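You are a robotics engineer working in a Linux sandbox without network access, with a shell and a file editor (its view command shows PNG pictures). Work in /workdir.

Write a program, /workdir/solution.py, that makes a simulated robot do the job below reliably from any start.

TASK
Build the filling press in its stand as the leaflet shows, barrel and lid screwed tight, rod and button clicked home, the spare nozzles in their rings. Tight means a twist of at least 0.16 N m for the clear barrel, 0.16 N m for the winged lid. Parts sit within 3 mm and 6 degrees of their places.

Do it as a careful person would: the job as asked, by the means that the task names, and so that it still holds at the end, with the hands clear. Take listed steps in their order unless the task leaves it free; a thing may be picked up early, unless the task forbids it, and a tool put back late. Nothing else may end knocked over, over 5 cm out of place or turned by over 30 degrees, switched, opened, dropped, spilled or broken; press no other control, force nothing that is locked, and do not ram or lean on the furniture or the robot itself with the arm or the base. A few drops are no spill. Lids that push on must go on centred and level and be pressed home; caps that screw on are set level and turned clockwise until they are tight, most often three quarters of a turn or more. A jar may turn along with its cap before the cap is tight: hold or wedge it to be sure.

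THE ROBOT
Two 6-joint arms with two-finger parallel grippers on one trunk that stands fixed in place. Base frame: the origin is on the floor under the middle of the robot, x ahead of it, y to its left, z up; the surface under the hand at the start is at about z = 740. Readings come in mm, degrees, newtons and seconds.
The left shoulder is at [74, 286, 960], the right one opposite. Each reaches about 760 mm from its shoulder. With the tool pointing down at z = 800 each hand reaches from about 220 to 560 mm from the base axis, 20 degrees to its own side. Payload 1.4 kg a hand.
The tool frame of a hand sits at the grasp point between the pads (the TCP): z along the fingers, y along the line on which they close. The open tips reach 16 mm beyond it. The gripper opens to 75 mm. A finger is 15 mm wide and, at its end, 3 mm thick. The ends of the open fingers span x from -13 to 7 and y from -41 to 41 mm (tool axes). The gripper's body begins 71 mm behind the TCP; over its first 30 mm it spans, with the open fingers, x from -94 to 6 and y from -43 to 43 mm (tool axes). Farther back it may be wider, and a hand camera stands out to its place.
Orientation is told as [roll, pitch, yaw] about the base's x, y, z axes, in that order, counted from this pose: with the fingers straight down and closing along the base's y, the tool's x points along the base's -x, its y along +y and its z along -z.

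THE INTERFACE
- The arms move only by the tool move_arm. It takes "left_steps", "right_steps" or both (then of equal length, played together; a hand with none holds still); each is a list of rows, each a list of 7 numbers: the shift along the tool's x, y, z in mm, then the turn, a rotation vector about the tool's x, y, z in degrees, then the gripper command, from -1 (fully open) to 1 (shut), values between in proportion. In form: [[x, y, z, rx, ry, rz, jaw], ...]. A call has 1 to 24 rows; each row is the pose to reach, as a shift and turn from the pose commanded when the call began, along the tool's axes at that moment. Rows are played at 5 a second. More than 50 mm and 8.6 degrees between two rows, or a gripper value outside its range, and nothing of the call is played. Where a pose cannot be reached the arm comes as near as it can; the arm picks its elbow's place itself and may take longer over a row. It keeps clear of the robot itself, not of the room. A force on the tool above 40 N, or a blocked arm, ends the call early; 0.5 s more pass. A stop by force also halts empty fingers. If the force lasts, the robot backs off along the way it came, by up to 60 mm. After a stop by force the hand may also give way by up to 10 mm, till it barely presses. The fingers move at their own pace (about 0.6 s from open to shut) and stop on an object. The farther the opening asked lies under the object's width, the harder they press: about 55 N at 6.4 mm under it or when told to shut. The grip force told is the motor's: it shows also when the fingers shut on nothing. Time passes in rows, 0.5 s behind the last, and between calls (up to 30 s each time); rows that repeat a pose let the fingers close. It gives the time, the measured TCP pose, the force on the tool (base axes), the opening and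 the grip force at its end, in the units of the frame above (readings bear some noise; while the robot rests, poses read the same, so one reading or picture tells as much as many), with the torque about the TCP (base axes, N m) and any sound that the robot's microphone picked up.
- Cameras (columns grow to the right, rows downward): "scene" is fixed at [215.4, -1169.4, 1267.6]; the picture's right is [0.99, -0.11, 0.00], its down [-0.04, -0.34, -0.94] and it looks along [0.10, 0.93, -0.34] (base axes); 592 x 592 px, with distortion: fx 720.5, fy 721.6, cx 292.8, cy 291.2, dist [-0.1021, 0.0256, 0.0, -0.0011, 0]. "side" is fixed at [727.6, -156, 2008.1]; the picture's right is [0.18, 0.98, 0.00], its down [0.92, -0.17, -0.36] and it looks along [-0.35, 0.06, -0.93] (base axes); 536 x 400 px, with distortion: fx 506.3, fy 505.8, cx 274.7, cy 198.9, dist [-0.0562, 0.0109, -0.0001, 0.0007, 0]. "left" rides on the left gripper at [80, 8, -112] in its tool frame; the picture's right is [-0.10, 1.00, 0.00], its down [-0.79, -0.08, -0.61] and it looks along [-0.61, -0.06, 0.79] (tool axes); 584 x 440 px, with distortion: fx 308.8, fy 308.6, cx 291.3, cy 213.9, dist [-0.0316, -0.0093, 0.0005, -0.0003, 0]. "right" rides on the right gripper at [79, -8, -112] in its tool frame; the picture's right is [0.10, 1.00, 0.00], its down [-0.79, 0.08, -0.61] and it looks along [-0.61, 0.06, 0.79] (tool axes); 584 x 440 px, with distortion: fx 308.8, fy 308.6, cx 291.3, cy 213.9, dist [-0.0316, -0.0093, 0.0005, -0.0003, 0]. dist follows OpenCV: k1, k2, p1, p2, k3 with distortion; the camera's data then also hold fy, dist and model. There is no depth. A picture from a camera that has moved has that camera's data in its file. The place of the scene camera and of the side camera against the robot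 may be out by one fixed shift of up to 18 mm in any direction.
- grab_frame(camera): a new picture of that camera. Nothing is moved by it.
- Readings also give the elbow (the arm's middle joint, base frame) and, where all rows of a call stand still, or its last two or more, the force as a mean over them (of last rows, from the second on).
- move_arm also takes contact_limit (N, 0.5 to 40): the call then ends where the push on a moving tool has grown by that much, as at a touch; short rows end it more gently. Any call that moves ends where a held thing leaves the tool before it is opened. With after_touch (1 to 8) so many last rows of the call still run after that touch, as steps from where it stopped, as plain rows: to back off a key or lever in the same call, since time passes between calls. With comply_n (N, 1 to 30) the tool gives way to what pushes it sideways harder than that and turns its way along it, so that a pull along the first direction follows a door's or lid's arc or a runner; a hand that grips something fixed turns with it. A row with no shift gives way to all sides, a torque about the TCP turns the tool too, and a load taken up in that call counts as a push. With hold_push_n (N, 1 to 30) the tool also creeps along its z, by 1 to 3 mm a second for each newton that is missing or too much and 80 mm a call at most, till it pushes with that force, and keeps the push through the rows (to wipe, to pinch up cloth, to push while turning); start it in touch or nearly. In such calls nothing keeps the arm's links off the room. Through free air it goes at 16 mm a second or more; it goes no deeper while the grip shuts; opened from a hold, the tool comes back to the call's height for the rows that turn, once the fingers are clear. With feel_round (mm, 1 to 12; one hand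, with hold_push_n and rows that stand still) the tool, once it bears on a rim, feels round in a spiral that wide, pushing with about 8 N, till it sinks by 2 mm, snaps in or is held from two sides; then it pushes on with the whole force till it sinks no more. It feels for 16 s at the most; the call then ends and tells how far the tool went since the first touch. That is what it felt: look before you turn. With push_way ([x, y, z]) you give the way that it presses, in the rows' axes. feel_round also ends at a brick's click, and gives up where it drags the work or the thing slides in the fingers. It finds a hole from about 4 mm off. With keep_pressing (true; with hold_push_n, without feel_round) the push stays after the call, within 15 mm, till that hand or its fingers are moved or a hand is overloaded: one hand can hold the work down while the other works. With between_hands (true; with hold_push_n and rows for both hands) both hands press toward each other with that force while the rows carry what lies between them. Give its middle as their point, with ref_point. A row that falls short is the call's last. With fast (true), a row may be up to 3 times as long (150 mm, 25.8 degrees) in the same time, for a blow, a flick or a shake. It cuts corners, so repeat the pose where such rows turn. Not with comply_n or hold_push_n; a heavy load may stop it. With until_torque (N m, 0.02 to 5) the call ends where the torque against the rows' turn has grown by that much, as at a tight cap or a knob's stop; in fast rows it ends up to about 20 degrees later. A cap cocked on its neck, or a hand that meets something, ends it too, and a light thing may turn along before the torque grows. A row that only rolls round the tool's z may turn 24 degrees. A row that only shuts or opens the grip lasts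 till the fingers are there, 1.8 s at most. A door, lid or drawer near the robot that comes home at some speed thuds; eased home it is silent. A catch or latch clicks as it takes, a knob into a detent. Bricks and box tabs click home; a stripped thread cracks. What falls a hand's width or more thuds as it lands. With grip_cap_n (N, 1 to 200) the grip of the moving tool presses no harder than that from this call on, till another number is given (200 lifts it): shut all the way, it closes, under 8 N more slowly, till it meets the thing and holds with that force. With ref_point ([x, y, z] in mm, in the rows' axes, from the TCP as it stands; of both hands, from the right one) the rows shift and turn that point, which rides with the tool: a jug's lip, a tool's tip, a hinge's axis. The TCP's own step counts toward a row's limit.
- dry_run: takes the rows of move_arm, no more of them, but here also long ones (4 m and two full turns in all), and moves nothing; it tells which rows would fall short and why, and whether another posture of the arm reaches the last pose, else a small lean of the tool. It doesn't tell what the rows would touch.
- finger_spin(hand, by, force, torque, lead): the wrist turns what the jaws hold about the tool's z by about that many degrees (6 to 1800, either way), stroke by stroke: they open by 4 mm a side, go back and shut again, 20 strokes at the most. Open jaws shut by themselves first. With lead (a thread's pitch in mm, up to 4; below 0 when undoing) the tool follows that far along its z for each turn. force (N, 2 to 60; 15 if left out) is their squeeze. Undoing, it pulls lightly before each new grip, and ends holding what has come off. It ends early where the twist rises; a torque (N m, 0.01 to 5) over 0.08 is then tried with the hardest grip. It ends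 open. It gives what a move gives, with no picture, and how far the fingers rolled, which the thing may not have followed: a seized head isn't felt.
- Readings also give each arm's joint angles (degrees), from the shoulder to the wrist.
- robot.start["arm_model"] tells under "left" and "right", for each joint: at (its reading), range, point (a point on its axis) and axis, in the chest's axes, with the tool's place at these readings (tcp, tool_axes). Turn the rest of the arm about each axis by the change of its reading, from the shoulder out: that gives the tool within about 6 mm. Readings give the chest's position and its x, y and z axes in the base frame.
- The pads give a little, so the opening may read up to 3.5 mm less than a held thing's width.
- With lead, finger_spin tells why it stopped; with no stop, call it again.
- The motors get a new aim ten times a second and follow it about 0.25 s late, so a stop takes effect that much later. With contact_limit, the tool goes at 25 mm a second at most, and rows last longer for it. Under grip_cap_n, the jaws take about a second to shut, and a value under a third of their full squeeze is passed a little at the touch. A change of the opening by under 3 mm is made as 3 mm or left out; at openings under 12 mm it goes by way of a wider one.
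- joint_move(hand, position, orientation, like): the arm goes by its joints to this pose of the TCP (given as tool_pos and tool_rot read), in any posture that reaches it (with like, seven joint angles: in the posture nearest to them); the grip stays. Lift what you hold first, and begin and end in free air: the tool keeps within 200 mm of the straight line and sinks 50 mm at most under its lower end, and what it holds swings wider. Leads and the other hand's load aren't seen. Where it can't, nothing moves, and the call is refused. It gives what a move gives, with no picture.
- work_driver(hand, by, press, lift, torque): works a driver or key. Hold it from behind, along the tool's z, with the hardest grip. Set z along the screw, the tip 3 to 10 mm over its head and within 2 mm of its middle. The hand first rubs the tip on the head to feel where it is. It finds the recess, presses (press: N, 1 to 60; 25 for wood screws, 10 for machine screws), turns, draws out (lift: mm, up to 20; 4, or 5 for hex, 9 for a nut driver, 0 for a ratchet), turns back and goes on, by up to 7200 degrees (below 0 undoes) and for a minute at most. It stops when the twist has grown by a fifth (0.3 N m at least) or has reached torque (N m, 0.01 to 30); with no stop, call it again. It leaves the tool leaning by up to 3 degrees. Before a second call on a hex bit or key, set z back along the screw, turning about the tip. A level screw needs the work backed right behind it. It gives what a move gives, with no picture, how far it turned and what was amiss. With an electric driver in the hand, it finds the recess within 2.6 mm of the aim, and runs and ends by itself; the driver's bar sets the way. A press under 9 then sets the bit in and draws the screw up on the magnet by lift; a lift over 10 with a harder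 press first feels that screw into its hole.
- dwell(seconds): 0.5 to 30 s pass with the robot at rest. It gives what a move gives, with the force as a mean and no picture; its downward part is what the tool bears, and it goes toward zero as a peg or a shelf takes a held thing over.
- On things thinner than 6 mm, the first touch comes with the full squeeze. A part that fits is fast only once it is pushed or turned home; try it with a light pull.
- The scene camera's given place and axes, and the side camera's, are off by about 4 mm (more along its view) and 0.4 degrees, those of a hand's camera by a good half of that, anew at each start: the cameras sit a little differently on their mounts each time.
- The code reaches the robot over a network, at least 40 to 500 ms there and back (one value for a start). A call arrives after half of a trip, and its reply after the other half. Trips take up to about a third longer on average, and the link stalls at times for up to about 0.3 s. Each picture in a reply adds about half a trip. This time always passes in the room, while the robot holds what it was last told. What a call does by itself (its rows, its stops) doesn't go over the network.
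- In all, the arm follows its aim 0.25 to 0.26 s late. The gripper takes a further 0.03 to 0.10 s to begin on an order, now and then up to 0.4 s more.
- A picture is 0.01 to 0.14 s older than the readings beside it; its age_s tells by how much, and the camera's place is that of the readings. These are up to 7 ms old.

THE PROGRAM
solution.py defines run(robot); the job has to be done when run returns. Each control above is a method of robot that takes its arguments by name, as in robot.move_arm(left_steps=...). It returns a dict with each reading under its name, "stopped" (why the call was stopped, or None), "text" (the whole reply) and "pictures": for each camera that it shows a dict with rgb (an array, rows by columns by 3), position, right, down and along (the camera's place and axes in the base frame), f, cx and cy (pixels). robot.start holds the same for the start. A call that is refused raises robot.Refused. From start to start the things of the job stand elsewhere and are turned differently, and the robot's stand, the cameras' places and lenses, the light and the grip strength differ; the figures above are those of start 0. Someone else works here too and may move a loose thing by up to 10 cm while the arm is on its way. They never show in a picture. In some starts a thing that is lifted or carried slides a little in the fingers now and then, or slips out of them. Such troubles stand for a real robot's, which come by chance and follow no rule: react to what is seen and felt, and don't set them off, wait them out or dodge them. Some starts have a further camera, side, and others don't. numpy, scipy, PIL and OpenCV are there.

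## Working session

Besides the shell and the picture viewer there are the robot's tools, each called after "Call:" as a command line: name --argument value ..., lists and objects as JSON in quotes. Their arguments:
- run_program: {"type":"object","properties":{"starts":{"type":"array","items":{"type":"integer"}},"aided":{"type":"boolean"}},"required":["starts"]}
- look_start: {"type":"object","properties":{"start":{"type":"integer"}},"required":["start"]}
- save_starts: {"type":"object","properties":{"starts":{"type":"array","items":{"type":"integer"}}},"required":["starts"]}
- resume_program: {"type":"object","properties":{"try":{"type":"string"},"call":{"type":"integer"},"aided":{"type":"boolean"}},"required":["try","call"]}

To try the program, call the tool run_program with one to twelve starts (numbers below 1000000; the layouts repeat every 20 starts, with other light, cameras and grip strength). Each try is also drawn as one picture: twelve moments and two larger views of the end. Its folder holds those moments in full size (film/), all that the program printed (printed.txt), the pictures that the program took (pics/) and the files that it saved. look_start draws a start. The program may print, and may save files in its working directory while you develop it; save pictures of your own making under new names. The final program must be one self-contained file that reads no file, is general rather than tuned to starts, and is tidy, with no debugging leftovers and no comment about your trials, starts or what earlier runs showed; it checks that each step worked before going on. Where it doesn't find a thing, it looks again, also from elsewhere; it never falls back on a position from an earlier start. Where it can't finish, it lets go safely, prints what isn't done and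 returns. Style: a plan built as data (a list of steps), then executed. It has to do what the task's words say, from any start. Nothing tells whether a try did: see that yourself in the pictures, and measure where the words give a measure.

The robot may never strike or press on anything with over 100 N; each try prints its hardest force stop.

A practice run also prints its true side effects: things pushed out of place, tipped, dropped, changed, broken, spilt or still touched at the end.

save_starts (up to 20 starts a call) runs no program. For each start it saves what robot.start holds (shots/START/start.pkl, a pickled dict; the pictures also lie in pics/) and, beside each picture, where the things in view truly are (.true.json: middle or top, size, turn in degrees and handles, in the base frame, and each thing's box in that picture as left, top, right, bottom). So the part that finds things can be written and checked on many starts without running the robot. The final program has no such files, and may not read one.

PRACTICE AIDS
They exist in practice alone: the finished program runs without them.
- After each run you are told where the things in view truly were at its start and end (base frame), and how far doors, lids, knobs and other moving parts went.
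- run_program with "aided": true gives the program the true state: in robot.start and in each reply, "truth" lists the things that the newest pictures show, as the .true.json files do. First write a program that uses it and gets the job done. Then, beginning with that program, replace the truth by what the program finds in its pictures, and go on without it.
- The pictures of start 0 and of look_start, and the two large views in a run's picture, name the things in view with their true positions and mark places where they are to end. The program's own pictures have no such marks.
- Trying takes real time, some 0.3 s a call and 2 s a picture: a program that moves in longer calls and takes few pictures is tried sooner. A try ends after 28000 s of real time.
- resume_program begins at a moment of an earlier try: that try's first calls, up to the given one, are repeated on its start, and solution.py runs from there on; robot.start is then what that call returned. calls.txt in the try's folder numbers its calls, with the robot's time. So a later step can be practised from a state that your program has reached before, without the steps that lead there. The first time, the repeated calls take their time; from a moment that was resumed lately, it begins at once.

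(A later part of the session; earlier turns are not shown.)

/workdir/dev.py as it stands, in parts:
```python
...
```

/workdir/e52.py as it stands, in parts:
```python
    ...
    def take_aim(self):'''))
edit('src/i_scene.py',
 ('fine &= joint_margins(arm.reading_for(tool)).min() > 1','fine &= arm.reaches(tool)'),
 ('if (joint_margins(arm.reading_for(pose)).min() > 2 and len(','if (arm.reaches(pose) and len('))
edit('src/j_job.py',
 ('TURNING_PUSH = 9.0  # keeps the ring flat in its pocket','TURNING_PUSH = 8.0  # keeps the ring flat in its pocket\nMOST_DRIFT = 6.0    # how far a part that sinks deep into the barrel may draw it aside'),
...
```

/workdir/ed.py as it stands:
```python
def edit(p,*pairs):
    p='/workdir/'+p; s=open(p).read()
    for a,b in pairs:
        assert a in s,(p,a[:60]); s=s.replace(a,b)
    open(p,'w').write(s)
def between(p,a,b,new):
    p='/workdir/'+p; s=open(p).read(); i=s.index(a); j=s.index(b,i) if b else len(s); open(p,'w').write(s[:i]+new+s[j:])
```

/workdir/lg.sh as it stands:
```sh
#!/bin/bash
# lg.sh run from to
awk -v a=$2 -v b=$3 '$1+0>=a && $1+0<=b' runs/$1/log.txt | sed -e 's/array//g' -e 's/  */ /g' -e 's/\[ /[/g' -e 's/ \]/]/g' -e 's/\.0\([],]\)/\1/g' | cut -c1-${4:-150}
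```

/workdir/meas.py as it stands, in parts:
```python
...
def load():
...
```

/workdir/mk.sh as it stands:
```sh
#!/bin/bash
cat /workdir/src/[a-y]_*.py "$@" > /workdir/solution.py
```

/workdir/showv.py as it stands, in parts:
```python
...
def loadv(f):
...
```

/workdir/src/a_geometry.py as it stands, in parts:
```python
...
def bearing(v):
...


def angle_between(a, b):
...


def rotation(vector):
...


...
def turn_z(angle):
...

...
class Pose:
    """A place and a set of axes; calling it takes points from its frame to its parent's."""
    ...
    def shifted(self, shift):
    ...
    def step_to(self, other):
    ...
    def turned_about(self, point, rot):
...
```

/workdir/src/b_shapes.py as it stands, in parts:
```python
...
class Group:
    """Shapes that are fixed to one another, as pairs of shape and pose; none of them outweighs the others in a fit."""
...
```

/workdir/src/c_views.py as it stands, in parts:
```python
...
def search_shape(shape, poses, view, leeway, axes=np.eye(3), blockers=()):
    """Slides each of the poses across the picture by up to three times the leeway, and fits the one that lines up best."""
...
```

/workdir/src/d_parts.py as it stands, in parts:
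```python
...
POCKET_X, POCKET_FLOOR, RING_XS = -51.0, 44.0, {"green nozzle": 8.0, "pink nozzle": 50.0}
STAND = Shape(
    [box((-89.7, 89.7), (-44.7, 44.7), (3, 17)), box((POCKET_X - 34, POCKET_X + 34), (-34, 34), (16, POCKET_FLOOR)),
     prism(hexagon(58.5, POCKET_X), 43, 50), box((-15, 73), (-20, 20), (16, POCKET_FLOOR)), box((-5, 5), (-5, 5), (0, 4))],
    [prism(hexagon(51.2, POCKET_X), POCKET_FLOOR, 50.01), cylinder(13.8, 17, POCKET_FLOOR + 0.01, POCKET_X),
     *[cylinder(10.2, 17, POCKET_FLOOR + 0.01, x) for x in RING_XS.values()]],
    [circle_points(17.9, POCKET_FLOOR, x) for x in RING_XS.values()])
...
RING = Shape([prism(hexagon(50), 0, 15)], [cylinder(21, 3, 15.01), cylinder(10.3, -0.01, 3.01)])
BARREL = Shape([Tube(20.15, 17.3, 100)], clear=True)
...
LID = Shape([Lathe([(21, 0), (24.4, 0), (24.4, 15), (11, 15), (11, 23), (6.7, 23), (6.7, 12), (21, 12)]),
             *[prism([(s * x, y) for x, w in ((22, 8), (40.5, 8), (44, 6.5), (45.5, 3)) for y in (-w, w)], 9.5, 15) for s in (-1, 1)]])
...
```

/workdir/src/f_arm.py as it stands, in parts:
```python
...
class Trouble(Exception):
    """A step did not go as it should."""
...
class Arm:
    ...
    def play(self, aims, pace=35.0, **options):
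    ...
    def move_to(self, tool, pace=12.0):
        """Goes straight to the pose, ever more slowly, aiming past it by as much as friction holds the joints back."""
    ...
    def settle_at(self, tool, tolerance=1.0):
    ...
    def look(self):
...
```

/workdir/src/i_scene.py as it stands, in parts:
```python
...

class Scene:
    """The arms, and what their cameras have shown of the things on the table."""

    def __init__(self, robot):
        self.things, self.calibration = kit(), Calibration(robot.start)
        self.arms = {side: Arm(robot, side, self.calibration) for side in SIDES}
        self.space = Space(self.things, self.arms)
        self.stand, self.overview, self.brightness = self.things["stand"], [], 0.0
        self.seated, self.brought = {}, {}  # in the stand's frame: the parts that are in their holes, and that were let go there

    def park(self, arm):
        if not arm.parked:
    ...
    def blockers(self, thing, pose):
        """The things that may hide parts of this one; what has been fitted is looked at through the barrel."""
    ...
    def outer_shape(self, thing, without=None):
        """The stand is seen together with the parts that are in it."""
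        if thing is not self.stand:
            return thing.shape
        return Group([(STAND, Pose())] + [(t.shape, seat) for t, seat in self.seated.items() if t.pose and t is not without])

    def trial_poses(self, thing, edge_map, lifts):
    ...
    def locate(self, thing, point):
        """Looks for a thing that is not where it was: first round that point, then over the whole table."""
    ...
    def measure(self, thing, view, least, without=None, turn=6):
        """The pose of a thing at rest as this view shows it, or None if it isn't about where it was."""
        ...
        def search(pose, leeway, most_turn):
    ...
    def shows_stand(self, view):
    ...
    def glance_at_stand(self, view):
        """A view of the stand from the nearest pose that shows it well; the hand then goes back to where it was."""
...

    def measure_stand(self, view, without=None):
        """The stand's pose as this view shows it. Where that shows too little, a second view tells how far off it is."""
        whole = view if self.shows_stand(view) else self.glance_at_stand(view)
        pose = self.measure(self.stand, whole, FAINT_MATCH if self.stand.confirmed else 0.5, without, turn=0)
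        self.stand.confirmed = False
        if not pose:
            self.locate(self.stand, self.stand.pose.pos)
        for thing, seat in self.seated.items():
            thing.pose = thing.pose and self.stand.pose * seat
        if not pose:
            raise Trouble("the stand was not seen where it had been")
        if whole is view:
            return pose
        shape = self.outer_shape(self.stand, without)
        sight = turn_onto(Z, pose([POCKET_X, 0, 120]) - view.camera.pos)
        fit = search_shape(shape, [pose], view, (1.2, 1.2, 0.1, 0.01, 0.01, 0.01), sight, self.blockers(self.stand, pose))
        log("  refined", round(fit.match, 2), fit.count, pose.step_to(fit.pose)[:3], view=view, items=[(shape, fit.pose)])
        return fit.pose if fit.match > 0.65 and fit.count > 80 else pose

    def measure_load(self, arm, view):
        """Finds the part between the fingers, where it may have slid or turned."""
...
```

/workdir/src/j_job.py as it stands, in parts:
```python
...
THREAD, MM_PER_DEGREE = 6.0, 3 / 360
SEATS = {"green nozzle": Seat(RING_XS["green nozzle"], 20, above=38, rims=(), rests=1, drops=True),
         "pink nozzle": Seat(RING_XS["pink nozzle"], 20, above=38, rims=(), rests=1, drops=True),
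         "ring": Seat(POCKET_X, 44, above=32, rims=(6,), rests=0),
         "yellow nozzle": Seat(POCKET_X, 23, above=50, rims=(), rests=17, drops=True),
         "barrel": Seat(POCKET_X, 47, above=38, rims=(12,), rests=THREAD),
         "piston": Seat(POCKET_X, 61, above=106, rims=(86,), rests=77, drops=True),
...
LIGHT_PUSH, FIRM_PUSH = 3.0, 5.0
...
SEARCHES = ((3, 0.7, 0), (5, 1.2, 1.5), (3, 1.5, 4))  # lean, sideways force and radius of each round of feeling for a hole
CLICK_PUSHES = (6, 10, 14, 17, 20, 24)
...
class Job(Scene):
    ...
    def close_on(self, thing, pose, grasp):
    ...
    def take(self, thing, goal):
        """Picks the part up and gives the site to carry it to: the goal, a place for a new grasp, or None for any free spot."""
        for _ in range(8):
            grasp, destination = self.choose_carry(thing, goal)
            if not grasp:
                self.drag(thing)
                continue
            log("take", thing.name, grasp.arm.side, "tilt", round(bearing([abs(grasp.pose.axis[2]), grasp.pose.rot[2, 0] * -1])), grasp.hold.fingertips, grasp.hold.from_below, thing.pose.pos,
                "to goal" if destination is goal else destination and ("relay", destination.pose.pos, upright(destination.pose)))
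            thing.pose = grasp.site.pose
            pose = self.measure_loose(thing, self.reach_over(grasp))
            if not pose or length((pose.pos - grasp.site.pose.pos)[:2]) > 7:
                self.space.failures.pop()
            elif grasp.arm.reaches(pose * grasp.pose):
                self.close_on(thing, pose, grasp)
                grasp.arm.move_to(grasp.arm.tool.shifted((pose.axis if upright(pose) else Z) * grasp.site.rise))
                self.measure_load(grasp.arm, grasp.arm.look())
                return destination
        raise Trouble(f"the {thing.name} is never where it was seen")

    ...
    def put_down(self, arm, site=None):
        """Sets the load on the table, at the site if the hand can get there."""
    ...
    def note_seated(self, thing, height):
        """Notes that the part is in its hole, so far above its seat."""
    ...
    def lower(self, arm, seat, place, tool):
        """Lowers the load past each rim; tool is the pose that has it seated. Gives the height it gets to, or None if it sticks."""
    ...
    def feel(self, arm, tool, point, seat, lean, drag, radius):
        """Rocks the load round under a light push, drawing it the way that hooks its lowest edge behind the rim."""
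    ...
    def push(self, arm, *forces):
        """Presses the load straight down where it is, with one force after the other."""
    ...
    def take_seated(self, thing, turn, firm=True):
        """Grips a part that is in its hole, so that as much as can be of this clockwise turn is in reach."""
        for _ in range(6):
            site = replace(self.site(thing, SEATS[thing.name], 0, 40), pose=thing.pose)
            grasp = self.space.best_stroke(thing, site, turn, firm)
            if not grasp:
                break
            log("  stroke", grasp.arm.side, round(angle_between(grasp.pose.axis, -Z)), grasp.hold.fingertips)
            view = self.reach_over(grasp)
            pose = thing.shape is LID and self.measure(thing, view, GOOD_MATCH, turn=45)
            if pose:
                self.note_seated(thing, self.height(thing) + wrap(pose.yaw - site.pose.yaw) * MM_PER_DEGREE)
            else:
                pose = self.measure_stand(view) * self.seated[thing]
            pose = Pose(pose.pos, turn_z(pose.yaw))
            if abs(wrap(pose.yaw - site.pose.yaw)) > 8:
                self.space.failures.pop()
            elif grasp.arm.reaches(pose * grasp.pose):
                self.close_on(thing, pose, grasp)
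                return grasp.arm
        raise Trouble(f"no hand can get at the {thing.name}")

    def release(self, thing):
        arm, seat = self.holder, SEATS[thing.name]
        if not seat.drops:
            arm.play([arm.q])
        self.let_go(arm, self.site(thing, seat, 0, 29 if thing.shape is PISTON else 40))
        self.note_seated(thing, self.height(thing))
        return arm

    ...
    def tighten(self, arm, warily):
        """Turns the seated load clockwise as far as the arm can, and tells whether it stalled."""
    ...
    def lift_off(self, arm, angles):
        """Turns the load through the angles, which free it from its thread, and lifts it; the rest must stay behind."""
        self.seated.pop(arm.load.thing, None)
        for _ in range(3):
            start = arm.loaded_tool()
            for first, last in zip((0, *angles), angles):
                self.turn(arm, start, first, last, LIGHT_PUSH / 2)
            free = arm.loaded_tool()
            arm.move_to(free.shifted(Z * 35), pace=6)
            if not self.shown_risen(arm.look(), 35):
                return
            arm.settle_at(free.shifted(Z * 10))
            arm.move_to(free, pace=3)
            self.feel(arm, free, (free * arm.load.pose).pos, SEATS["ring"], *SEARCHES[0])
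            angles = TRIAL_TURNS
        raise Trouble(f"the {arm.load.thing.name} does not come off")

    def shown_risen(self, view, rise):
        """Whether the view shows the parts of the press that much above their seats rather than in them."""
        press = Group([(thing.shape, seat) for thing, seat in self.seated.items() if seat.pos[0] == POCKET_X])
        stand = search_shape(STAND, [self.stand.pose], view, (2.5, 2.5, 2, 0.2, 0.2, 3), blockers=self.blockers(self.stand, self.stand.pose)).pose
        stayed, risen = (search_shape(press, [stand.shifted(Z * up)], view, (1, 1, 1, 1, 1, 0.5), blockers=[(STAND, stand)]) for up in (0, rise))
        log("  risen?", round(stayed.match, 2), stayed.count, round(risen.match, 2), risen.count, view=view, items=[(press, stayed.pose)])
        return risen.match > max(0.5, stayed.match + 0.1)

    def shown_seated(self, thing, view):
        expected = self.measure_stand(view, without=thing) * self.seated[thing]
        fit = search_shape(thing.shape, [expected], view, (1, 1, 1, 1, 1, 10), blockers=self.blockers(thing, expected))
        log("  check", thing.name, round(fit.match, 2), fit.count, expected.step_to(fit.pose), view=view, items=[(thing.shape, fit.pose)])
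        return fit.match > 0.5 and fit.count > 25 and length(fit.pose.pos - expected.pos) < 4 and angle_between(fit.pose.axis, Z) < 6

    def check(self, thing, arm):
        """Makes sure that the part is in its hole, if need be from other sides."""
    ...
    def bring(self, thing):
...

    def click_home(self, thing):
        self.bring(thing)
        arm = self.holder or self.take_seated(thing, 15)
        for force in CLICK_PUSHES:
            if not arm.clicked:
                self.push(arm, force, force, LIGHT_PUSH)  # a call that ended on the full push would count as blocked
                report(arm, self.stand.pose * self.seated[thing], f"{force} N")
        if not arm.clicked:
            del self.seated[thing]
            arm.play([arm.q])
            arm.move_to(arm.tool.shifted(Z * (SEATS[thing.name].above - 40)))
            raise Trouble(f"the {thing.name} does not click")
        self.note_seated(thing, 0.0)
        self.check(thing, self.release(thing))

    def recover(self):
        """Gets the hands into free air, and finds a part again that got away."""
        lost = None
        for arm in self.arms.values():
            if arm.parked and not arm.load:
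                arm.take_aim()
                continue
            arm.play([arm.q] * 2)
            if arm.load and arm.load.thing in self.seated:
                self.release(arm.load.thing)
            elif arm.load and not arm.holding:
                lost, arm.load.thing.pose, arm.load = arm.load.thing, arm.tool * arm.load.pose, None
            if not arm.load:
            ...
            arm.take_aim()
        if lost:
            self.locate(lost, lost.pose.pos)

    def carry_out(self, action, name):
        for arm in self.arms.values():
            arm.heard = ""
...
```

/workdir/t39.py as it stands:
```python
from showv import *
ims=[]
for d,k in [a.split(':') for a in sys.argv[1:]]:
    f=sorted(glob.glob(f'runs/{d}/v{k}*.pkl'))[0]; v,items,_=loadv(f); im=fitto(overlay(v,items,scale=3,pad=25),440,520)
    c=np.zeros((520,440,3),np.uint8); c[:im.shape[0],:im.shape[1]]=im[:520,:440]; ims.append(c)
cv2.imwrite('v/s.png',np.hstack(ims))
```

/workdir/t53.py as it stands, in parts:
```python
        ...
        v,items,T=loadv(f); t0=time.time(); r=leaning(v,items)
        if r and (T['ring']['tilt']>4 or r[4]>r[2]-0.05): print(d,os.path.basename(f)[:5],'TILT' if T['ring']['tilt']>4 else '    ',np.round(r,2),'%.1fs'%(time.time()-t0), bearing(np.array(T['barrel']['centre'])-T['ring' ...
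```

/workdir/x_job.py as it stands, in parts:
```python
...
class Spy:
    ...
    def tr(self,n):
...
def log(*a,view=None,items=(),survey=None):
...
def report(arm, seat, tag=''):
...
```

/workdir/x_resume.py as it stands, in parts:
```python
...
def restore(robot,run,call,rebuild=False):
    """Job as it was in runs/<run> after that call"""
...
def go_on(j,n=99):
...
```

```bash
cd /workdir && sed -i "s/bearing(np.array(T\['barrel'\]\['centre'\])-T\['ring'\]\['centre'\]).round()/round(bearing(np.array(T['barrel']['centre'])-T['ring']['centre']))/" t53.py && python3 t53.py 049_start25 044_start4 044_start44 052_start25 052_start64 052_start35 052_start26 052_start30
```

```text
049_start25 v403_ TILT [  0.64   0.71   0.54 283.     0.68 316.     8.33 178.67] 0.6s 180
049_start25 v429_ TILT [  0.47   0.54   0.38 309.     0.66 321.     8.78 120.12] 0.6s 113
049_start25 v535_ TILT [  0.45   0.64   0.34 429.     0.62 481.     7.98 104.79] 0.6s 113
049_start25 v566_      [   0.72    0.69    0.73  433.      0.7   446.      7.03 -103.08] 0.6s 0
044_start4 v571_      [  0.75   0.83   0.63 445.     0.59 456.     7.94 161.79] 0.6s 0
044_start4 v590_ TILT [  0.67   0.82   0.68 451.     0.8  491.     9.1  168.38] 0.7s 171
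044_start4 v608_ TILT [  0.68   0.83   0.53 386.     0.74 438.     8.67 169.17] 0.7s 171
044_start44 v441_ TILT [  0.57   0.77   0.49 446.     0.81 477.     7.98 175.57] 0.6s 172
052_start25 v433_      [  0.7    0.88   0.55 241.     0.5  251.     8.55 148.02] 0.6s 0
052_start25 v504_ TILT [   0.51    0.66    0.54  448.      0.67  486.      8.5  -162.36] 0.6s -164
052_start25 v523_ TILT [   0.61    0.85    0.4   324.      0.72  352.      8.15 -166.36] 0.7s -164
052_start26 v920_      [  0.62   0.48   0.53 494.     0.49 511.     7.98 119.76] 0.9s 0
```

```bash
cd /workdir && sed -n 1,112p src/a_geometry.py && sed -n '/^class Group/,$p' src/b_shapes.py
```

```text
"""Builds the filling press in its stand with a two-armed robot.

The hands first photograph the table. From those pictures the program works out how far the
arms truly are from their readings and where the parts lie. It then carries out PLAN: each part
is measured from close by, picked up, measured again in the fingers, set in its place and checked.
Lengths are in mm, angles in degrees, forces in N and torques in N m.
"""
import contextlib
import copy
import functools
import itertools
from dataclasses import dataclass, replace

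import cv2
import numpy as np
from scipy.fft import fft2, ifft2
from scipy.linalg import block_diag
from scipy.sparse import coo_matrix
from scipy.sparse.csgraph import connected_components
from scipy.spatial import ConvexHull, distance_matrix
from scipy.spatial.transform import Rotation

TABLE = 740.0
X, Y, Z = np.eye(3)


# ---------------------------------------------------------------- geometry

def unit(v):
    v = np.asarray(v, float)
    return v / np.maximum(np.linalg.norm(v, axis=-1, keepdims=True), 1e-12)


def length(v):
    return float(np.linalg.norm(v))


def wrap(angle, period=360.0):
    return (angle + period / 2) % period - period / 2


def bearing(v):
    return float(np.degrees(np.arctan2(v[1], v[0])))


def angle_between(a, b):
    return float(np.degrees(np.arccos(np.clip(unit(a) @ unit(b), -1, 1))))


def rotation(vector):
    return cv2.Rodrigues(np.radians(np.asarray(vector, float)))[0]


def rotation_vector(matrix):
    return Rotation.from_matrix(matrix).as_rotvec(degrees=True)


def turn_x(angle):
    return rotation(X * angle)


def turn_y(angle):
    return rotation(Y * angle)


def turn_z(angle):
    return rotation(Z * angle)


def turn_onto(a, b):
    """The smallest rotation that takes direction a to direction b."""
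    return rotation(unit(np.cross(a, b)) * angle_between(a, b))


def cross_matrix(v):
    return np.cross(v[..., None, :], -np.eye(3))


class Pose:
    """A place and a set of axes; calling it takes points from its frame to its parent's."""

    def __init__(self, pos=(0, 0, 0), rot=np.eye(3)):
        self.pos, self.rot = np.array(pos, float), np.array(rot, float)

    def __call__(self, points):
        return np.asarray(points, float) @ self.rot.T + self.pos

    def __mul__(self, other):
        return Pose(self(other.pos), self.rot @ other.rot)

    @property
    def inverse(self):
        return Pose(-self.pos @ self.rot, self.rot.T)

    @property
    def axis(self):
        return self.rot[:, 2]

    @property
    def yaw(self):
        return bearing(self.rot[:, 0])

    def shifted(self, shift):
        return Pose(self.pos + shift, self.rot)

    def moved(self, step):
        """Shifted by step[:3] and turned about its own origin by step[3:], in the parent's axes."""
        return Pose(self.pos + step[:3], rotation(step[3:]) @ self.rot)

    def step_to(self, other):
        return np.r_[other.pos - self.pos, rotation_vector(other.rot @ self.rot.T)]

class Group:
    """Shapes that are fixed to one another, as pairs of shape and pose; none of them outweighs the others in a fit."""
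    MOST_EDGES = 400

    def __init__(self, members):
        self.members, self.centre = members, np.mean([place(shape.centre) for shape, place in members], 0)

    def visible_edges(self, pose, eye, blockers=()):
        rows = []
        for shape, place in self.members:
            others = [(s, pose * p) for s, p in self.members if p is not place]
            edges = shape.visible_edges(pose * place, eye, [*blockers, *others])
            edges = edges[::len(edges) // self.MOST_EDGES + 1]
            rows.append(np.c_[place(edges[:, :3]), edges[:, 3:] @ place.rot.T])
        return np.concatenate(rows)
```

```bash
cd /workdir && cat > e53.py <<'EOF'
from ed import *
edit('src/i_scene.py',
 ('''

class Scene:''','''# How the press stands, in the stand's frame, when one side of its ring has climbed onto the pocket's rim.
LEANS = [Pose().turned_about(np.array([POCKET_X, 0, POCKET_FLOOR]), rotation(axis * 8.5)).shifted(Z * 4 + np.cross(Z, axis) * 2)
         for axis in (turn_z(angle)[:, 0] for angle in range(0, 360, 15))]


class Scene:'''),
 ('''let go there
''','''let go there
        self.lean = None                    # and how the press is moved if it leans
'''),
 ('''        return Group([(STAND, Pose())] + [(t.shape, seat) for t, seat in self.seated.items() if t.pose and t is not without])
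''','''        return Group([(STAND, Pose())] + [(t.shape, self.place(t)) for t in self.seated if t.pose and t is not without])

    def place(self, thing):
        """Where a seated part is in the stand's frame."""
        seat = self.seated[thing]
        return self.lean * seat if self.lean and seat.pos[0] == POCKET_X else seat
'''),
 ('''    def measure_stand(self, view, without=None):
        """The stand's pose as this view shows it. Where that shows too little, a second view tells how far off it is."""
        whole = view if self.shows_stand(view) else self.glance_at_stand(view)
''','''    def press_moved(self, view, moves, without=None):
        """How the press is moved in the stand's frame, if the view shows it better after one of these moves than in its pocket."""
        press = Group([(t.shape, seat) for t, seat in self.seated.items() if seat.pos[0] == POCKET_X and t is not without])
        stand = search_shape(STAND, [self.stand.pose], view, (3, 3, 1.8, 0.2, 0.2, 3), blockers=self.blockers(self.stand, self.stand.pose)).pose
        stayed, moved = (search_shape(press, [stand * move for move in choice], view, (1, 1, 1, 0.7, 0.7, 0.5), blockers=[(STAND, stand)])
                         for choice in ([Pose()], moves))
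        log("  moved?", round(stayed.match, 2), stayed.count, round(moved.match, 2), moved.count, view=view, items=[(press, moved.pose)]) if moved.match > stayed.match - 0.03 else None
        return stand.inverse * moved.pose if moved.match > max(0.55, stayed.match + 0.08) else None

    def measure_stand(self, view, without=None, may_lean=False):
        """The stand's pose as this view shows it. Where that shows too little, a second view tells how far off it is."""
        whole = view if self.shows_stand(view) else self.glance_at_stand(view)
        self.lean = self.press_moved(whole, LEANS, without) if self.things["barrel"] in self.seated else None
        if self.lean and not may_lean:
            raise Trouble("the press leans in its pocket")
'''))
between('src/j_job.py','    def shown_risen','    def shown_seated','')
edit('src/j_job.py',
 ('if not self.shown_risen(arm.look(), 35):','if not self.press_moved(arm.look(), [Pose(Z * 35)]):'),
 ('pose = thing.shape is LID and self.measure(','pose = thing.shape is LID and not self.lean and self.measure('),
 ('''                pose = self.measure_stand(view) * self.seated[thing]
            pose = Pose(pose.pos, turn_z(pose.yaw))
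''','''                stand = self.measure_stand(view, may_lean=True)
                pose = stand * self.seated[thing]
            pose = Pose(pose.pos, turn_z(pose.yaw))
'''),
 ('''                self.close_on(thing, pose, grasp)
                return grasp.arm
''','''                self.close_on(thing, stand * self.place(thing) if self.lean else pose, grasp)
                if self.lean:
                    self.set_upright(grasp.arm, pose)
                return grasp.arm
'''),
 ('''    def release(self, thing):''','''    def set_upright(self, arm, pose):
        """Brings the held part of a leaning press to its pose, and rocks the ring down into the pocket."""
        tool = pose * arm.load.pose.inverse
        arm.settle_at(tool.shifted(Z * 5), 1.5)
        self.feel(arm, tool, self.things["ring"].pose.pos, SEATS["ring"], *SEARCHES[0])
        self.push(arm, LIGHT_PUSH)
        self.lean = None
        report(arm, pose, "upright")

    def straighten(self):
        """Turning the press under a push also drops a ring that no longer lines up with its pocket."""
        if self.holder:
            self.put_down(self.holder)
        thing = next(self.things[name] for name in ("lid", "barrel") if self.things[name] in self.seated)
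        height = self.height(thing)
        self.tighten(self.take_seated(thing, 75), warily=True)
        self.release(thing)
        self.note_seated(thing, self.height(thing) if height > 0 else 0.0)

    def release(self, thing):'''),
 ('''        if lost:
            self.locate(lost, lost.pose.pos)
''','''        if lost:
            self.locate(lost, lost.pose.pos)
        if self.lean:
            self.straighten()
'''))
between('src/j_job.py','    def click_home','    def recover','''    def click_home(self, thing):
        arm = next((arm for arm in self.arms.values() if arm.clicked), None)
        if not arm or thing not in self.seated:
            self.bring(thing)
            arm = self.holder or self.take_seated(thing, 15)
            self.press_home(arm)
            self.release(thing)
        self.note_seated(thing, 0.0)
        self.check(thing, arm)

    def press_home(self, arm):
        thing = arm.load.thing
        for force in CLICK_PUSHES:
            if not arm.clicked:
                self.push(arm, force, force, LIGHT_PUSH)  # a call that ended on the full push would count as blocked
                report(arm, self.stand.pose * self.seated[thing], f"{force} N")
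        if not arm.clicked:
            del self.seated[thing]
            arm.play([arm.q])
            arm.move_to(arm.tool.shifted(Z * (SEATS[thing.name].above - 40)))
            raise Trouble(f"the {thing.name} does not click")

''')
EOF
python3 e53.py; cat > t53.py <<'EOF'
from showv import *
import re,time
def leaning(v,items):
    stand=items[0][1]
    press=[(s,stand.inverse*p) for s,p in items[1:] if abs((stand.inverse*p).pos[0]-POCKET_X)<1]
    if not any(s is BARREL for s,p in press): return
    press=Group(press)
    stand=search_shape(STAND,[stand],v,(3,3,1.8,.2,.2,3)).pose
    up,ln=(search_shape(press,[stand*m for m in c],v,(1,1,1,.7,.7,.5),blockers=[(STAND,stand)]) for c in ([Pose()],LEANS))
    return up.match,up.count,ln.match,ln.count,angle_between(ln.pose.axis,Z),bearing(ln.pose.axis)
n=0
for d in sys.argv[1:]:
    for f in sorted(glob.glob(f'runs/{d}/v*measure_stand.pkl'),key=lambda f:int(re.search(r'/v(\d+)',f).group(1))):
        v,items,T=loadv(f); t0=time.time(); r=leaning(v,items); n+=bool(r)
        if r and (T['ring']['tilt']>4 or r[2]>r[0]-0.01): print(d,os.path.basename(f)[:5],'TILT' if T['ring']['tilt']>4 else '    ',np.round(r,2),'%.1fs'%(time.time()-t0),flush=True)
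print(n)
EOF
python3 t53.py $(ls runs | grep -E '^(044|046)') > o1.txt & python3 t53.py $(ls runs | grep -E '^(049|052)') > o2.txt; wait; cat o1.txt o2.txt
```

```text
044_start4 v590_ TILT [  0.7  451.     0.76 475.     8.82 172.94] 0.5s
044_start4 v608_ TILT [  0.59 411.     0.77 438.     8.23 172.23] 0.5s
044_start44 v366_      [   0.41  463.      0.52  464.      8.64 -164.93] 0.5s
044_start44 v441_ TILT [  0.59 450.     0.83 474.     8.03 174.7 ] 0.5s
046_start53 v289_      [  0.68 251.     0.69 257.     8.2  -84.05] 0.5s
360
049_start25 v403_ TILT [   0.54  284.      0.62  317.      9.07 -179.72] 0.5s
049_start25 v429_ TILT [  0.45 299.     0.6  327.     8.67 120.58] 0.5s
049_start25 v535_ TILT [  0.53 437.     0.59 481.     7.82 105.84] 0.5s
052_start25 v504_ TILT [   0.58  446.      0.68  480.      8.31 -162.2 ] 0.5s
052_start25 v523_ TILT [   0.36  334.      0.72  352.      8.15 -166.62] 0.5s
052_start35 v871_      [   0.59  444.      0.58  460.      8.43 -153.99] 0.5s
281
```

```bash
cd /workdir && cat > t54.py <<'EOF'
from showv import *
cases=[('044_start4',590),('044_start4',608),('044_start44',441),('049_start25',403),('049_start25',429),('049_start25',535),('052_start25',504),('052_start25',523),
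('044_start44',366),('046_start53',289),('052_start35',871),('049_start25',566),('044_start4',571),('052_start25',433),('052_start26',920)]
for d,c in cases:
    v,items,T=loadv(f'runs/{d}/v{c}_measure_stand.pkl'); s0=items[0][1]; out=[]
    press=Group([(s,s0.inverse*p) for s,p in items[1:] if abs((s0.inverse*p).pos[0]-POCKET_X)<1])
    rest=Group([(STAND,Pose())]+[(s,s0.inverse*p) for s,p in items[1:] if abs((s0.inverse*p).pos[0]-POCKET_X)>1])
    for shape in (STAND,rest):
      stand=search_shape(shape,[s0],v,(3,3,1.8,.2,.2,3)).pose
      for lw in ((1,1,1,.7,.7,.5),(.7,.7,.7,.4,.4,.3)):
        up,ln=(search_shape(press,[stand*m for m in c_],v,lw,blockers=[(STAND,stand)]) for c_ in ([Pose()],LEANS))
        out+=['%.2f %+.2f |'%(ln.match,ln.match-up.match)]
    print(d,c,T['ring']['tilt'],*out)
EOF
python3 t54.py
```

```text
044_start4 590 8 0.76 +0.06 | 0.72 +0.06 | 0.76 +0.06 | 0.74 +0.07 |
044_start4 608 8 0.77 +0.18 | 0.77 +0.21 | 0.75 +0.22 | 0.73 +0.21 |
044_start44 441 8 0.83 +0.23 | 0.81 +0.30 | 0.83 +0.24 | 0.81 +0.33 |
049_start25 403 8 0.62 +0.08 | 0.63 +0.07 | 0.65 +0.10 | 0.64 +0.10 |
049_start25 429 9 0.60 +0.15 | 0.48 +0.08 | 0.61 +0.17 | 0.48 +0.10 |
049_start25 535 9 0.59 +0.06 | 0.60 +0.23 | 0.63 +0.11 | 0.60 +0.27 |
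052_start25 504 9 0.68 +0.10 | 0.68 +0.13 | 0.67 +0.09 | 0.67 +0.13 |
052_start25 523 9 0.72 +0.37 | 0.70 +0.35 | 0.72 +0.32 | 0.69 +0.30 |
044_start44 366 0 0.52 +0.12 | 0.45 +0.05 | 0.70 -0.15 | 0.64 -0.21 |
046_start53 289 0 0.69 +0.01 | 0.64 -0.07 | 0.48 -0.30 | 0.47 -0.32 |
052_start35 871 0 0.58 -0.01 | 0.60 -0.00 | 0.59 -0.02 | 0.59 +0.01 |
049_start25 566 0 0.69 -0.03 | 0.61 -0.12 | 0.69 -0.03 | 0.62 -0.12 |
044_start4 571 0 0.60 -0.05 | 0.60 -0.03 | 0.62 -0.00 | 0.62 +0.01 |
052_start25 433 0 0.49 -0.17 | 0.47 -0.20 | 0.49 -0.14 | 0.48 -0.06 |
052_start26 920 0 0.44 -0.07 | 0.45 -0.08 | 0.45 -0.08 | 0.44 -0.10 |
```

```bash
cd /workdir && python3 - <<'EOF'
from ed import *
edit('src/i_scene.py',
('''        stand = search_shape(STAND, [self.stand.pose], view, (3, 3, 1.8, 0.2, 0.2, 3), blockers=self.blockers(self.stand, self.stand.pose)).pose
''','''        rest = Group([(STAND, Pose())] + [(t.shape, seat) for t, seat in self.seated.items() if seat.pos[0] != POCKET_X])
        stand = search_shape(rest, [self.stand.pose], view, (3, 3, 1.8, 0.2, 0.2, 3), blockers=self.blockers(self.stand, self.stand.pose)).pose
'''),('max(0.55, stayed.match + 0.08)','max(0.55, stayed.match + 0.05)'))
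EOF
grep -h "risen?" runs/0[3-5]*/log.txt | awk '{printf "%s/%s ", $3,$5}'; cat > x_e1.py <<'EOF'
def run(robot):
    j=restore(robot,'052_start25',504)
    j.seated[j.things['piston']]=j.brought[j.things['piston']]
    j.to_do=[("set_in","piston"),("click_home","rod")]
    go_on(j)
EOF
./mk.sh x_job.py x_resume.py x_e1.py
```

```text
0.66/0.49 0.73/0.51 0.89/0.5 0.7/0.44 0.9/0.52 0.78/0.48 0.86/0.54 0.9/0.43 0.86/0.54 0.66/0.55 0.91/0.34 0.76/0.51 0.73/0.54 0.0/0.5 0.0/0.3 0.8/0.44 0.89/0.42 0.87/0.55 0.84/0.51 0.87/0.41 0.7/0.52 0.88/0.52 0.88/0.6 0.81/0.5 0.87/0.49 0.75/0.52 0.77/0.5 0.82/0.55 0.83/0.55 0.68/0.44 0.83/0.55 0.76/0.59 0.69/0.66 0.86/0.54 0.66/0.66 0.65/0.41 0.74/0.43 0.78/0.34 0.73/0.42 0.8/0.37 0.87/0.48 0.9/0.52 0.85/0.45 0.42/0.29 0.69/0.55 0.75/0.59 0.6/0.39 0.74/0.49 0.9/0.26 0.84/0.55 0.88/0.5 0.84/0.46 0.7/0.48 0.71/0.47 0.85/0.46 0.79/0.43 0.85/0.54 0.88/0.5 0.89/0.36 0.84/0.48 0.74/0.62 0.86/0.37 0.74/0.62 
```

Call:
resume_program --try "052_start25" --call 504 --aided true

```text
start 25: the program ran to its end; ended at 1125 s after 197 calls; force stops 0; side effects: none; picture: runs/054_start25/film.png
truly, at the start (base frame, mm): press stand middle [577.0, -15.0, 765.0], turned -90.0 degrees; nozzle ring middle [472.0, 74.0, 747.0], turned 149.0 degrees; pink nozzle middle [608.0, 182.0, 759.0], turned 43.0 degrees; yellow nozzle middle [517.0, 266.0, 759.0], turned 42.0 degrees; green nozzle middle [313.0, 134.0, 759.0], turned 20.0 degrees; piston middle [502.0, -185.0, 751.0], turned 2.0 degrees; clear barrel middle [363.0, 4.0, 760.0], turned -10.0 degrees; plunger rod middle [393.0, 89.0, 798.0], turned -82.0 degrees; winged lid middle [385.0, -105.0, 751.0], turned -174.0 degrees; thumb button middle [673.0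, -97.0, 752.0], turned -4.0 degrees; crank handle middle [347.0, 460.0, 756.0], turned -90.0 degrees; rubber chuck middle [347.0, 525.0, 750.0], turned -90.0 degrees; small wheel middle [427.0, 525.0, 754.0], turned -90.0 degrees; drying block middle [383.0, 154.0, 756.0], turned -82.0 degrees; green felt pen middle [447.0, 414.0, 758.0], turned -90.0 degrees; pen rest middle [447.0, 409.0, 749.0], turned -90.0 degrees
truly, at the end (base frame, mm): press stand middle [577.0, -15.0, 765.0], turned -90.0 degrees; nozzle ring middle [581.0, 23.0, 796.0], turned 10.0 degrees; pink nozzle middle [577.0, -75.0, 779.0], turned -30.0 degrees; yellow nozzle middle [582.0, 23.0, 787.0], turned 174.0 degrees; green nozzle middle [576.0, -34.0, 779.0], turned -18.0 degrees; piston middle [576.0, 25.0, 817.0], turned -143.0 degrees; clear barrel middle [573.0, 27.0, 841.0], turned 83.0 degrees; plunger rod middle [393.0, 89.0, 798.0], turned -82.0 degrees; winged lid middle [356.0, -105.0, 751.0], turned 178.0 degrees; thumb button middle [673.0, -97.0, 752.0], turned -4.0 degrees; crank handle middle [347.0, 460.0, 756.0], turned -90.0 degrees; rubber chuck middle [347.0, 525.0, 750.0], turned -90.0 degrees; green felt pen middle [447.0, 414.0, 758.0], turned -90.0 degrees; small wheel middle [427.0, 525.0, 754.0], turned -90.0 degrees; pen rest middle [447.0, 409.0, 749.0], turned -90.0 degrees; drive wheel middle [402.0, 620.0, 753.0], turned -90.0 degrees
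piston: the press leans in its pocket
piston: the press leans in its pocket
piston: the press leans in its pocket
piston: the stand was not seen where it had been
piston: the press leans in its pocket
FAILED SystemError('same trouble again') 701
```

```bash
cd /workdir && ./lg.sh 054_start25 504 800 200
```

```text
504 ===== set_in piston
510 glance 10 40
510 moved? 0.54 439 0.61 478
510 TROUBLE the press leans in its pocket
515 stroke left 37 70
520 moved? 0.57 309 0.66 335
520 measure stand 0.74 592 [1.03 -2.9 -2.32 0.03 -0.43 2.36] 0.65
526 grip [0.81 0.61 1.22] [1.51 0.1 1.35] 40.6
532 upright at [5.7 -1.3 7.5] lean [0.1 -0.5] yaw 0.1 F [-0.3 0.1 -3.2]
546 turned 80 left -80 [0.05 0.14 0.17 0.15 0.13 0.18 0.14 0.17 0.09 0.11 0.03 0.15 0.17 0.1]
551 moved? 0.44 452 0.57 488
551 TROUBLE the press leans in its pocket
556 stroke left 37 70
560 moved? 0.3 300 0.63 321
560 measure stand 0.66 592 [-1.58 -1.34 -1.72 -0.08 0.14 -1.12] 0.66
566 grip [-0.2 0.68 -0.55] [-0.76 -0.62 -0.96] 40.3
570 upright at [6.7 2.3 5.9] lean [0.3 -0.3] yaw -0.1 F [-0.3 0.2 -3.3]
583 turned 75 left -75 [0.26 0.17 0.27 0.22 0.22 0.19 0.18 0.18 0.18 0.17 0.19 0.19 0.15]
588 moved? 0.32 266 0.61 276
588 TROUBLE the press leans in its pocket
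593 stroke left 37 70
597 moved? 0.4 297 0.55 324
597 measure stand 0.49 536 [-0.5 0.63 -0.6 -0.19 0.04 0.3] 0.49
616 locate stand 6
616 find stand [0.67 0.31 0.] None ([577, -15, 765], [740, 790], -90, 0)
690 locate stand 24
690 find stand [0.68 0. 0.] (([569.69, -15.76, 765.]), 0) ([577, -15, 765], [740, 790], -90, 0)
690 TROUBLE the stand was not seen where it had been
701 glance 10 0
701 moved? 0.49 323 0.65 353
701 TROUBLE the press leans in its pocket
701 Traceback (most recent call last):
```

```bash
cd /workdir && cat > e54.py <<'EOF'
from ed import *
between('src/j_job.py','    def set_upright','    def straighten','''    def set_upright(self, arm, stand):
        """Lifts a leaning press by the held part, turns its ring in line with the pocket and lowers it again."""
        load, ring, seat = arm.load, self.things["ring"], SEATS["ring"]
        place = stand * Pose([seat.x, 0, seat.z])
        arm.settle_at((stand * self.seated[load.thing] * load.pose.inverse).shifted(Z * (seat.above - 6)), 2)
        view = arm.look()
        self.measure_load(arm, view)
        hanging = arm.tool * load.pose * self.seated[load.thing].inverse * self.seated[ring]
        fit = search_shape(RING, [hanging * Pose(rot=turn_z(angle)) for angle in range(0, 60, 4)], view, (1.5, 1.5, 1, 0.5, 0.5, 3))
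        log("  hanging", round(fit.match, 2), fit.count, hanging.step_to(fit.pose), SPY.tr("ring"), view=view, items=[(RING, fit.pose)])
        hanging = fit.pose if fit.match > 0.5 else hanging
        turn = (hanging.yaw - place.yaw + 10) % 60 - 10
        held = arm.tool.inverse * hanging
        arm.load = replace(load, pose=held)
        try:
            self.lower(arm, seat, place, Pose(place.pos, turn_z(hanging.yaw - turn)) * held.inverse)
        finally:
            arm.load, self.lean = load, None

''')
edit('src/j_job.py',('self.set_upright(grasp.arm, pose)','self.set_upright(grasp.arm, stand)'),
('''        """Turning the press under a push also drops a ring that no longer lines up with its pocket."""
''','''        """Sets a leaning press upright; turning it then shows that the pocket holds the ring."""
'''))
EOF
python3 e54.py; ./mk.sh x_job.py x_resume.py x_e1.py
```

```text
(no output)
```

Call:
resume_program --try "052_start25" --call 504 --aided true

```text
start 25: the program ran to its end; ended at 944 s after 92 calls; force stops 0; side effects: none; picture: runs/055_start25/film.png
truly, at the start (base frame, mm): press stand middle [577.0, -15.0, 765.0], turned -90.0 degrees; nozzle ring middle [472.0, 74.0, 747.0], turned 149.0 degrees; pink nozzle middle [608.0, 182.0, 759.0], turned 43.0 degrees; yellow nozzle middle [517.0, 266.0, 759.0], turned 42.0 degrees; green nozzle middle [313.0, 134.0, 759.0], turned 20.0 degrees; piston middle [502.0, -185.0, 751.0], turned 2.0 degrees; clear barrel middle [363.0, 4.0, 760.0], turned -10.0 degrees; plunger rod middle [393.0, 89.0, 798.0], turned -82.0 degrees; winged lid middle [385.0, -105.0, 751.0], turned -174.0 degrees; thumb button middle [673.0, -97.0, 752.0], turned -4.0 degrees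; crank handle middle [347.0, 460.0, 756.0], turned -90.0 degrees; rubber chuck middle [347.0, 525.0, 750.0], turned -90.0 degrees; small wheel middle [427.0, 525.0, 754.0], turned -90.0 degrees; drying block middle [383.0, 154.0, 756.0], turned -82.0 degrees; green felt pen middle [447.0, 414.0, 758.0], turned -90.0 degrees; pen rest middle [447.0, 409.0, 749.0], turned -90.0 degrees
truly, at the end (base frame, mm): press stand middle [577.0, -15.0, 765.0], turned -90.0 degrees; nozzle ring middle [578.0, 25.0, 791.0], turned 150.0 degrees; pink nozzle middle [577.0, -75.0, 779.0], turned -30.0 degrees; yellow nozzle middle [578.0, 26.0, 782.0], turned -45.0 degrees; green nozzle middle [576.0, -34.0, 779.0], turned -18.0 degrees; piston middle [578.0, 25.0, 812.0], turned -3.0 degrees; clear barrel middle [578.0, 25.0, 837.0], turned -137.0 degrees; plunger rod middle [578.0, 25.0, 867.0], turned -96.0 degrees; winged lid middle [356.0, -105.0, 751.0], turned 178.0 degrees; thumb button middle [673.0, -97.0, 752.0], turned -4.0 degrees; crank handle middle [347.0, 460.0, 756.0], turned -90.0 degrees; rubber chuck middle [347.0, 525.0, 750.0], turned -90.0 degrees; green felt pen middle [447.0, 414.0, 758.0], turned -90.0 degrees; small wheel middle [427.0, 525.0, 754.0], turned -90.0 degrees; pen rest middle [447.0, 409.0, 749.0], turned -90.0 degrees; drive wheel middle [402.0, 620.0, 753.0], turned -90.0 degrees
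piston: the press leans in its pocket
done 596
```

```bash
cd /workdir && ./lg.sh 055_start25 504 800 200
```

```text
504 ===== set_in piston
510 glance 10 40
510 moved? 0.52 424 0.64 460
510 TROUBLE the press leans in its pocket
515 stroke left 37 70
520 moved? 0.58 297 0.68 321
520 measure stand 0.77 556 [1.12 -2.67 -2.56 -0.1 -0.12 1.87] 0.54
526 grip [0.35 -0.22 -0.77] [0.87 -0.83 0.17] 40.6
531 wider 0.51 0.58 [21.67 0.41 -23.04 -0.01 24.05 0.03]
531 in hand 0.58 346 [0.35 -0.59 0.44 -0.05 0.16 0.16]
531 hanging 0.97 160 [1.48 -0.64 0.39 -0.48 0.14 7.8] ([575, 25, 813], [805, 821], 158, 1)
540 over at [-1.1 -2.1 7.7] lean [-0.5 0.3] yaw 0.0 F [-0.1 0.2 0.3]
541 touch at [0.8 0.4 5.9] lean [0.2 0.1] yaw -0.2 F [1.1 -0.3 -2.5]
542 rocked at [2.1 0.4 0.9] lean [-0.4 -0.3] yaw -0.2 F [-0.4 0. -2.]
543 down at [2.3 0.3 1.2] lean [-0.2 -0.1] yaw -0.1 F [-0. -0.1 -3.]
546 turned 10 left -10 [0.36 0.69 0.81]
551 measure stand 0.73 627 [-1.14 -0.8 -0.91 -0.08 0.1 -0.16] 0.73
551 check piston 0.63 187 [0.23 0.16 0.98 -0.5 -0.22 0.26]
551 truth ([576, 25, 812], [801, 824], -5, 0)
551 ===== click_home rod
551 take rod left tilt 45 80 False [384.63 96.68 743.33] to goal
555 measure rod 0.88 136 [0.24 -2.23 1.31 -0.14 0.05 4.13] 0.88
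560 grip [0.03 -0.53 0.49] [-0.26 -0.73 0.49] 10.9
563 in hand 0.71 170 [0.88 0.77 -0.01 -0.15 1.04 0.63]
567 in hand 0.77 168 [0.46 0.31 0.35 -0.09 1.55 0.38]
571 glance 10 40
571 measure stand 0.79 573 [-1.1 0.72 -1.15 -0.11 0.21 -0.44] 0.79
571 refined 0.86 73 [1.95 0.8 1.18]
581 over at [-1.4 -3. 13.4] lean [-0.5 0.4] yaw 0.1 F [0.4 0.1 0.2]
582 touch at [0.5 0.7 6.4] lean [0.2 -0.] yaw 0.0 F [0.7 -0.1 -1.5]
583 down at [0.1 -0.5 2.9] lean [-0.2 0.3] yaw -0.0 F [-0.3 0.1 -2.4]
584 6 N at [1.8 -0.5 -2.2] lean [-0. 0.1] yaw 0.1 F [-0.7 -0.2 -2.5]
585 10 N at [1.1 -0.3 -3.1] lean [0.2 0.2] yaw -0.2 F [-0.2 -0.2 -2.8]
586 >> heard: snap
586 14 N at [2.4 0.4 -4.4] lean [0.8 -0.] yaw -0.4 F [0.1 -0.8 -2.9]
595 glance 0 80
595 measure stand 0.84 779 [2.47 -0.45 -0.21 -0.2 0.22 -0.65] 0.84
595 refined 0.75 358 [0.31 0.95 -0.29]
595 check rod 0.84 147 [-0.24 -0.21 -0.77 -0.07 0.59 1.46]
595 truth ([578, 25, 867], [813, 921], -96, 0)
```

```bash
cd /workdir && python3 - <<'EOF'
from ed import *
edit('src/j_job.py',('self.measure_stand(view, may_lean=True)','self.measure_stand(view, may_lean=SEATS[thing.name].rests == THREAD)'))
EOF
python3 t39.py 052_start25:693_measure 052_start25:697_measure 052_start25:799_measure
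```

```text
(no output)
```

View /workdir/v/s.png

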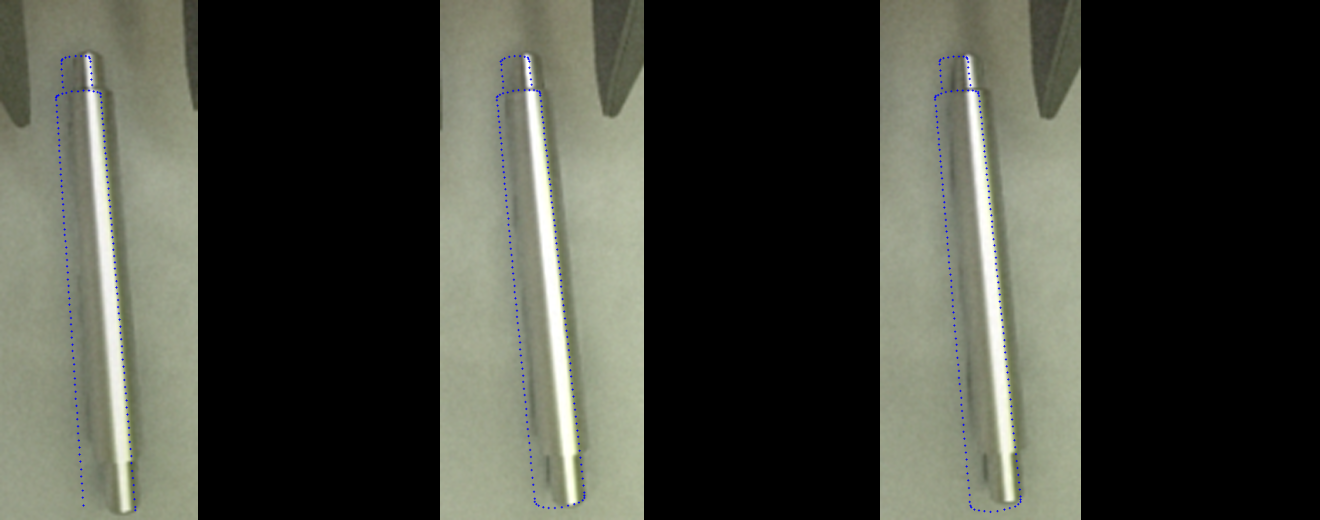

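```bash
cd /workdir && ls runs/052_start2[68]/v*hand* runs/052_start32/v*hand* | tail -70 | tr '\n' ' ' | cut -c1-100; for r in 26 28 32; do grep -A8 "===== click_home rod" runs/052_start$r/log.txt | grep "in hand" | head -1; done
```

```text
runs/052_start26/v222_hand_.pkl runs/052_start26/v227_hand_.pkl runs/052_start26/v242_hand_.pkl runs
753   in hand 0.65 167 [-2.66  0.05 -0.95  0.26 -1.82 -0.57]
383   in hand 0.79 170 [-1.78  1.06 -1.05  0.22 -1.03 -0.22]
450   in hand 0.82 164 [ 0.01  0.35  0.22 -0.03  0.82  0.06]
```

```bash
cd /workdir && python3 t39.py 052_start26:753_hand 052_start28:383_hand 052_start32:450_hand
```

```text
(no output)
```

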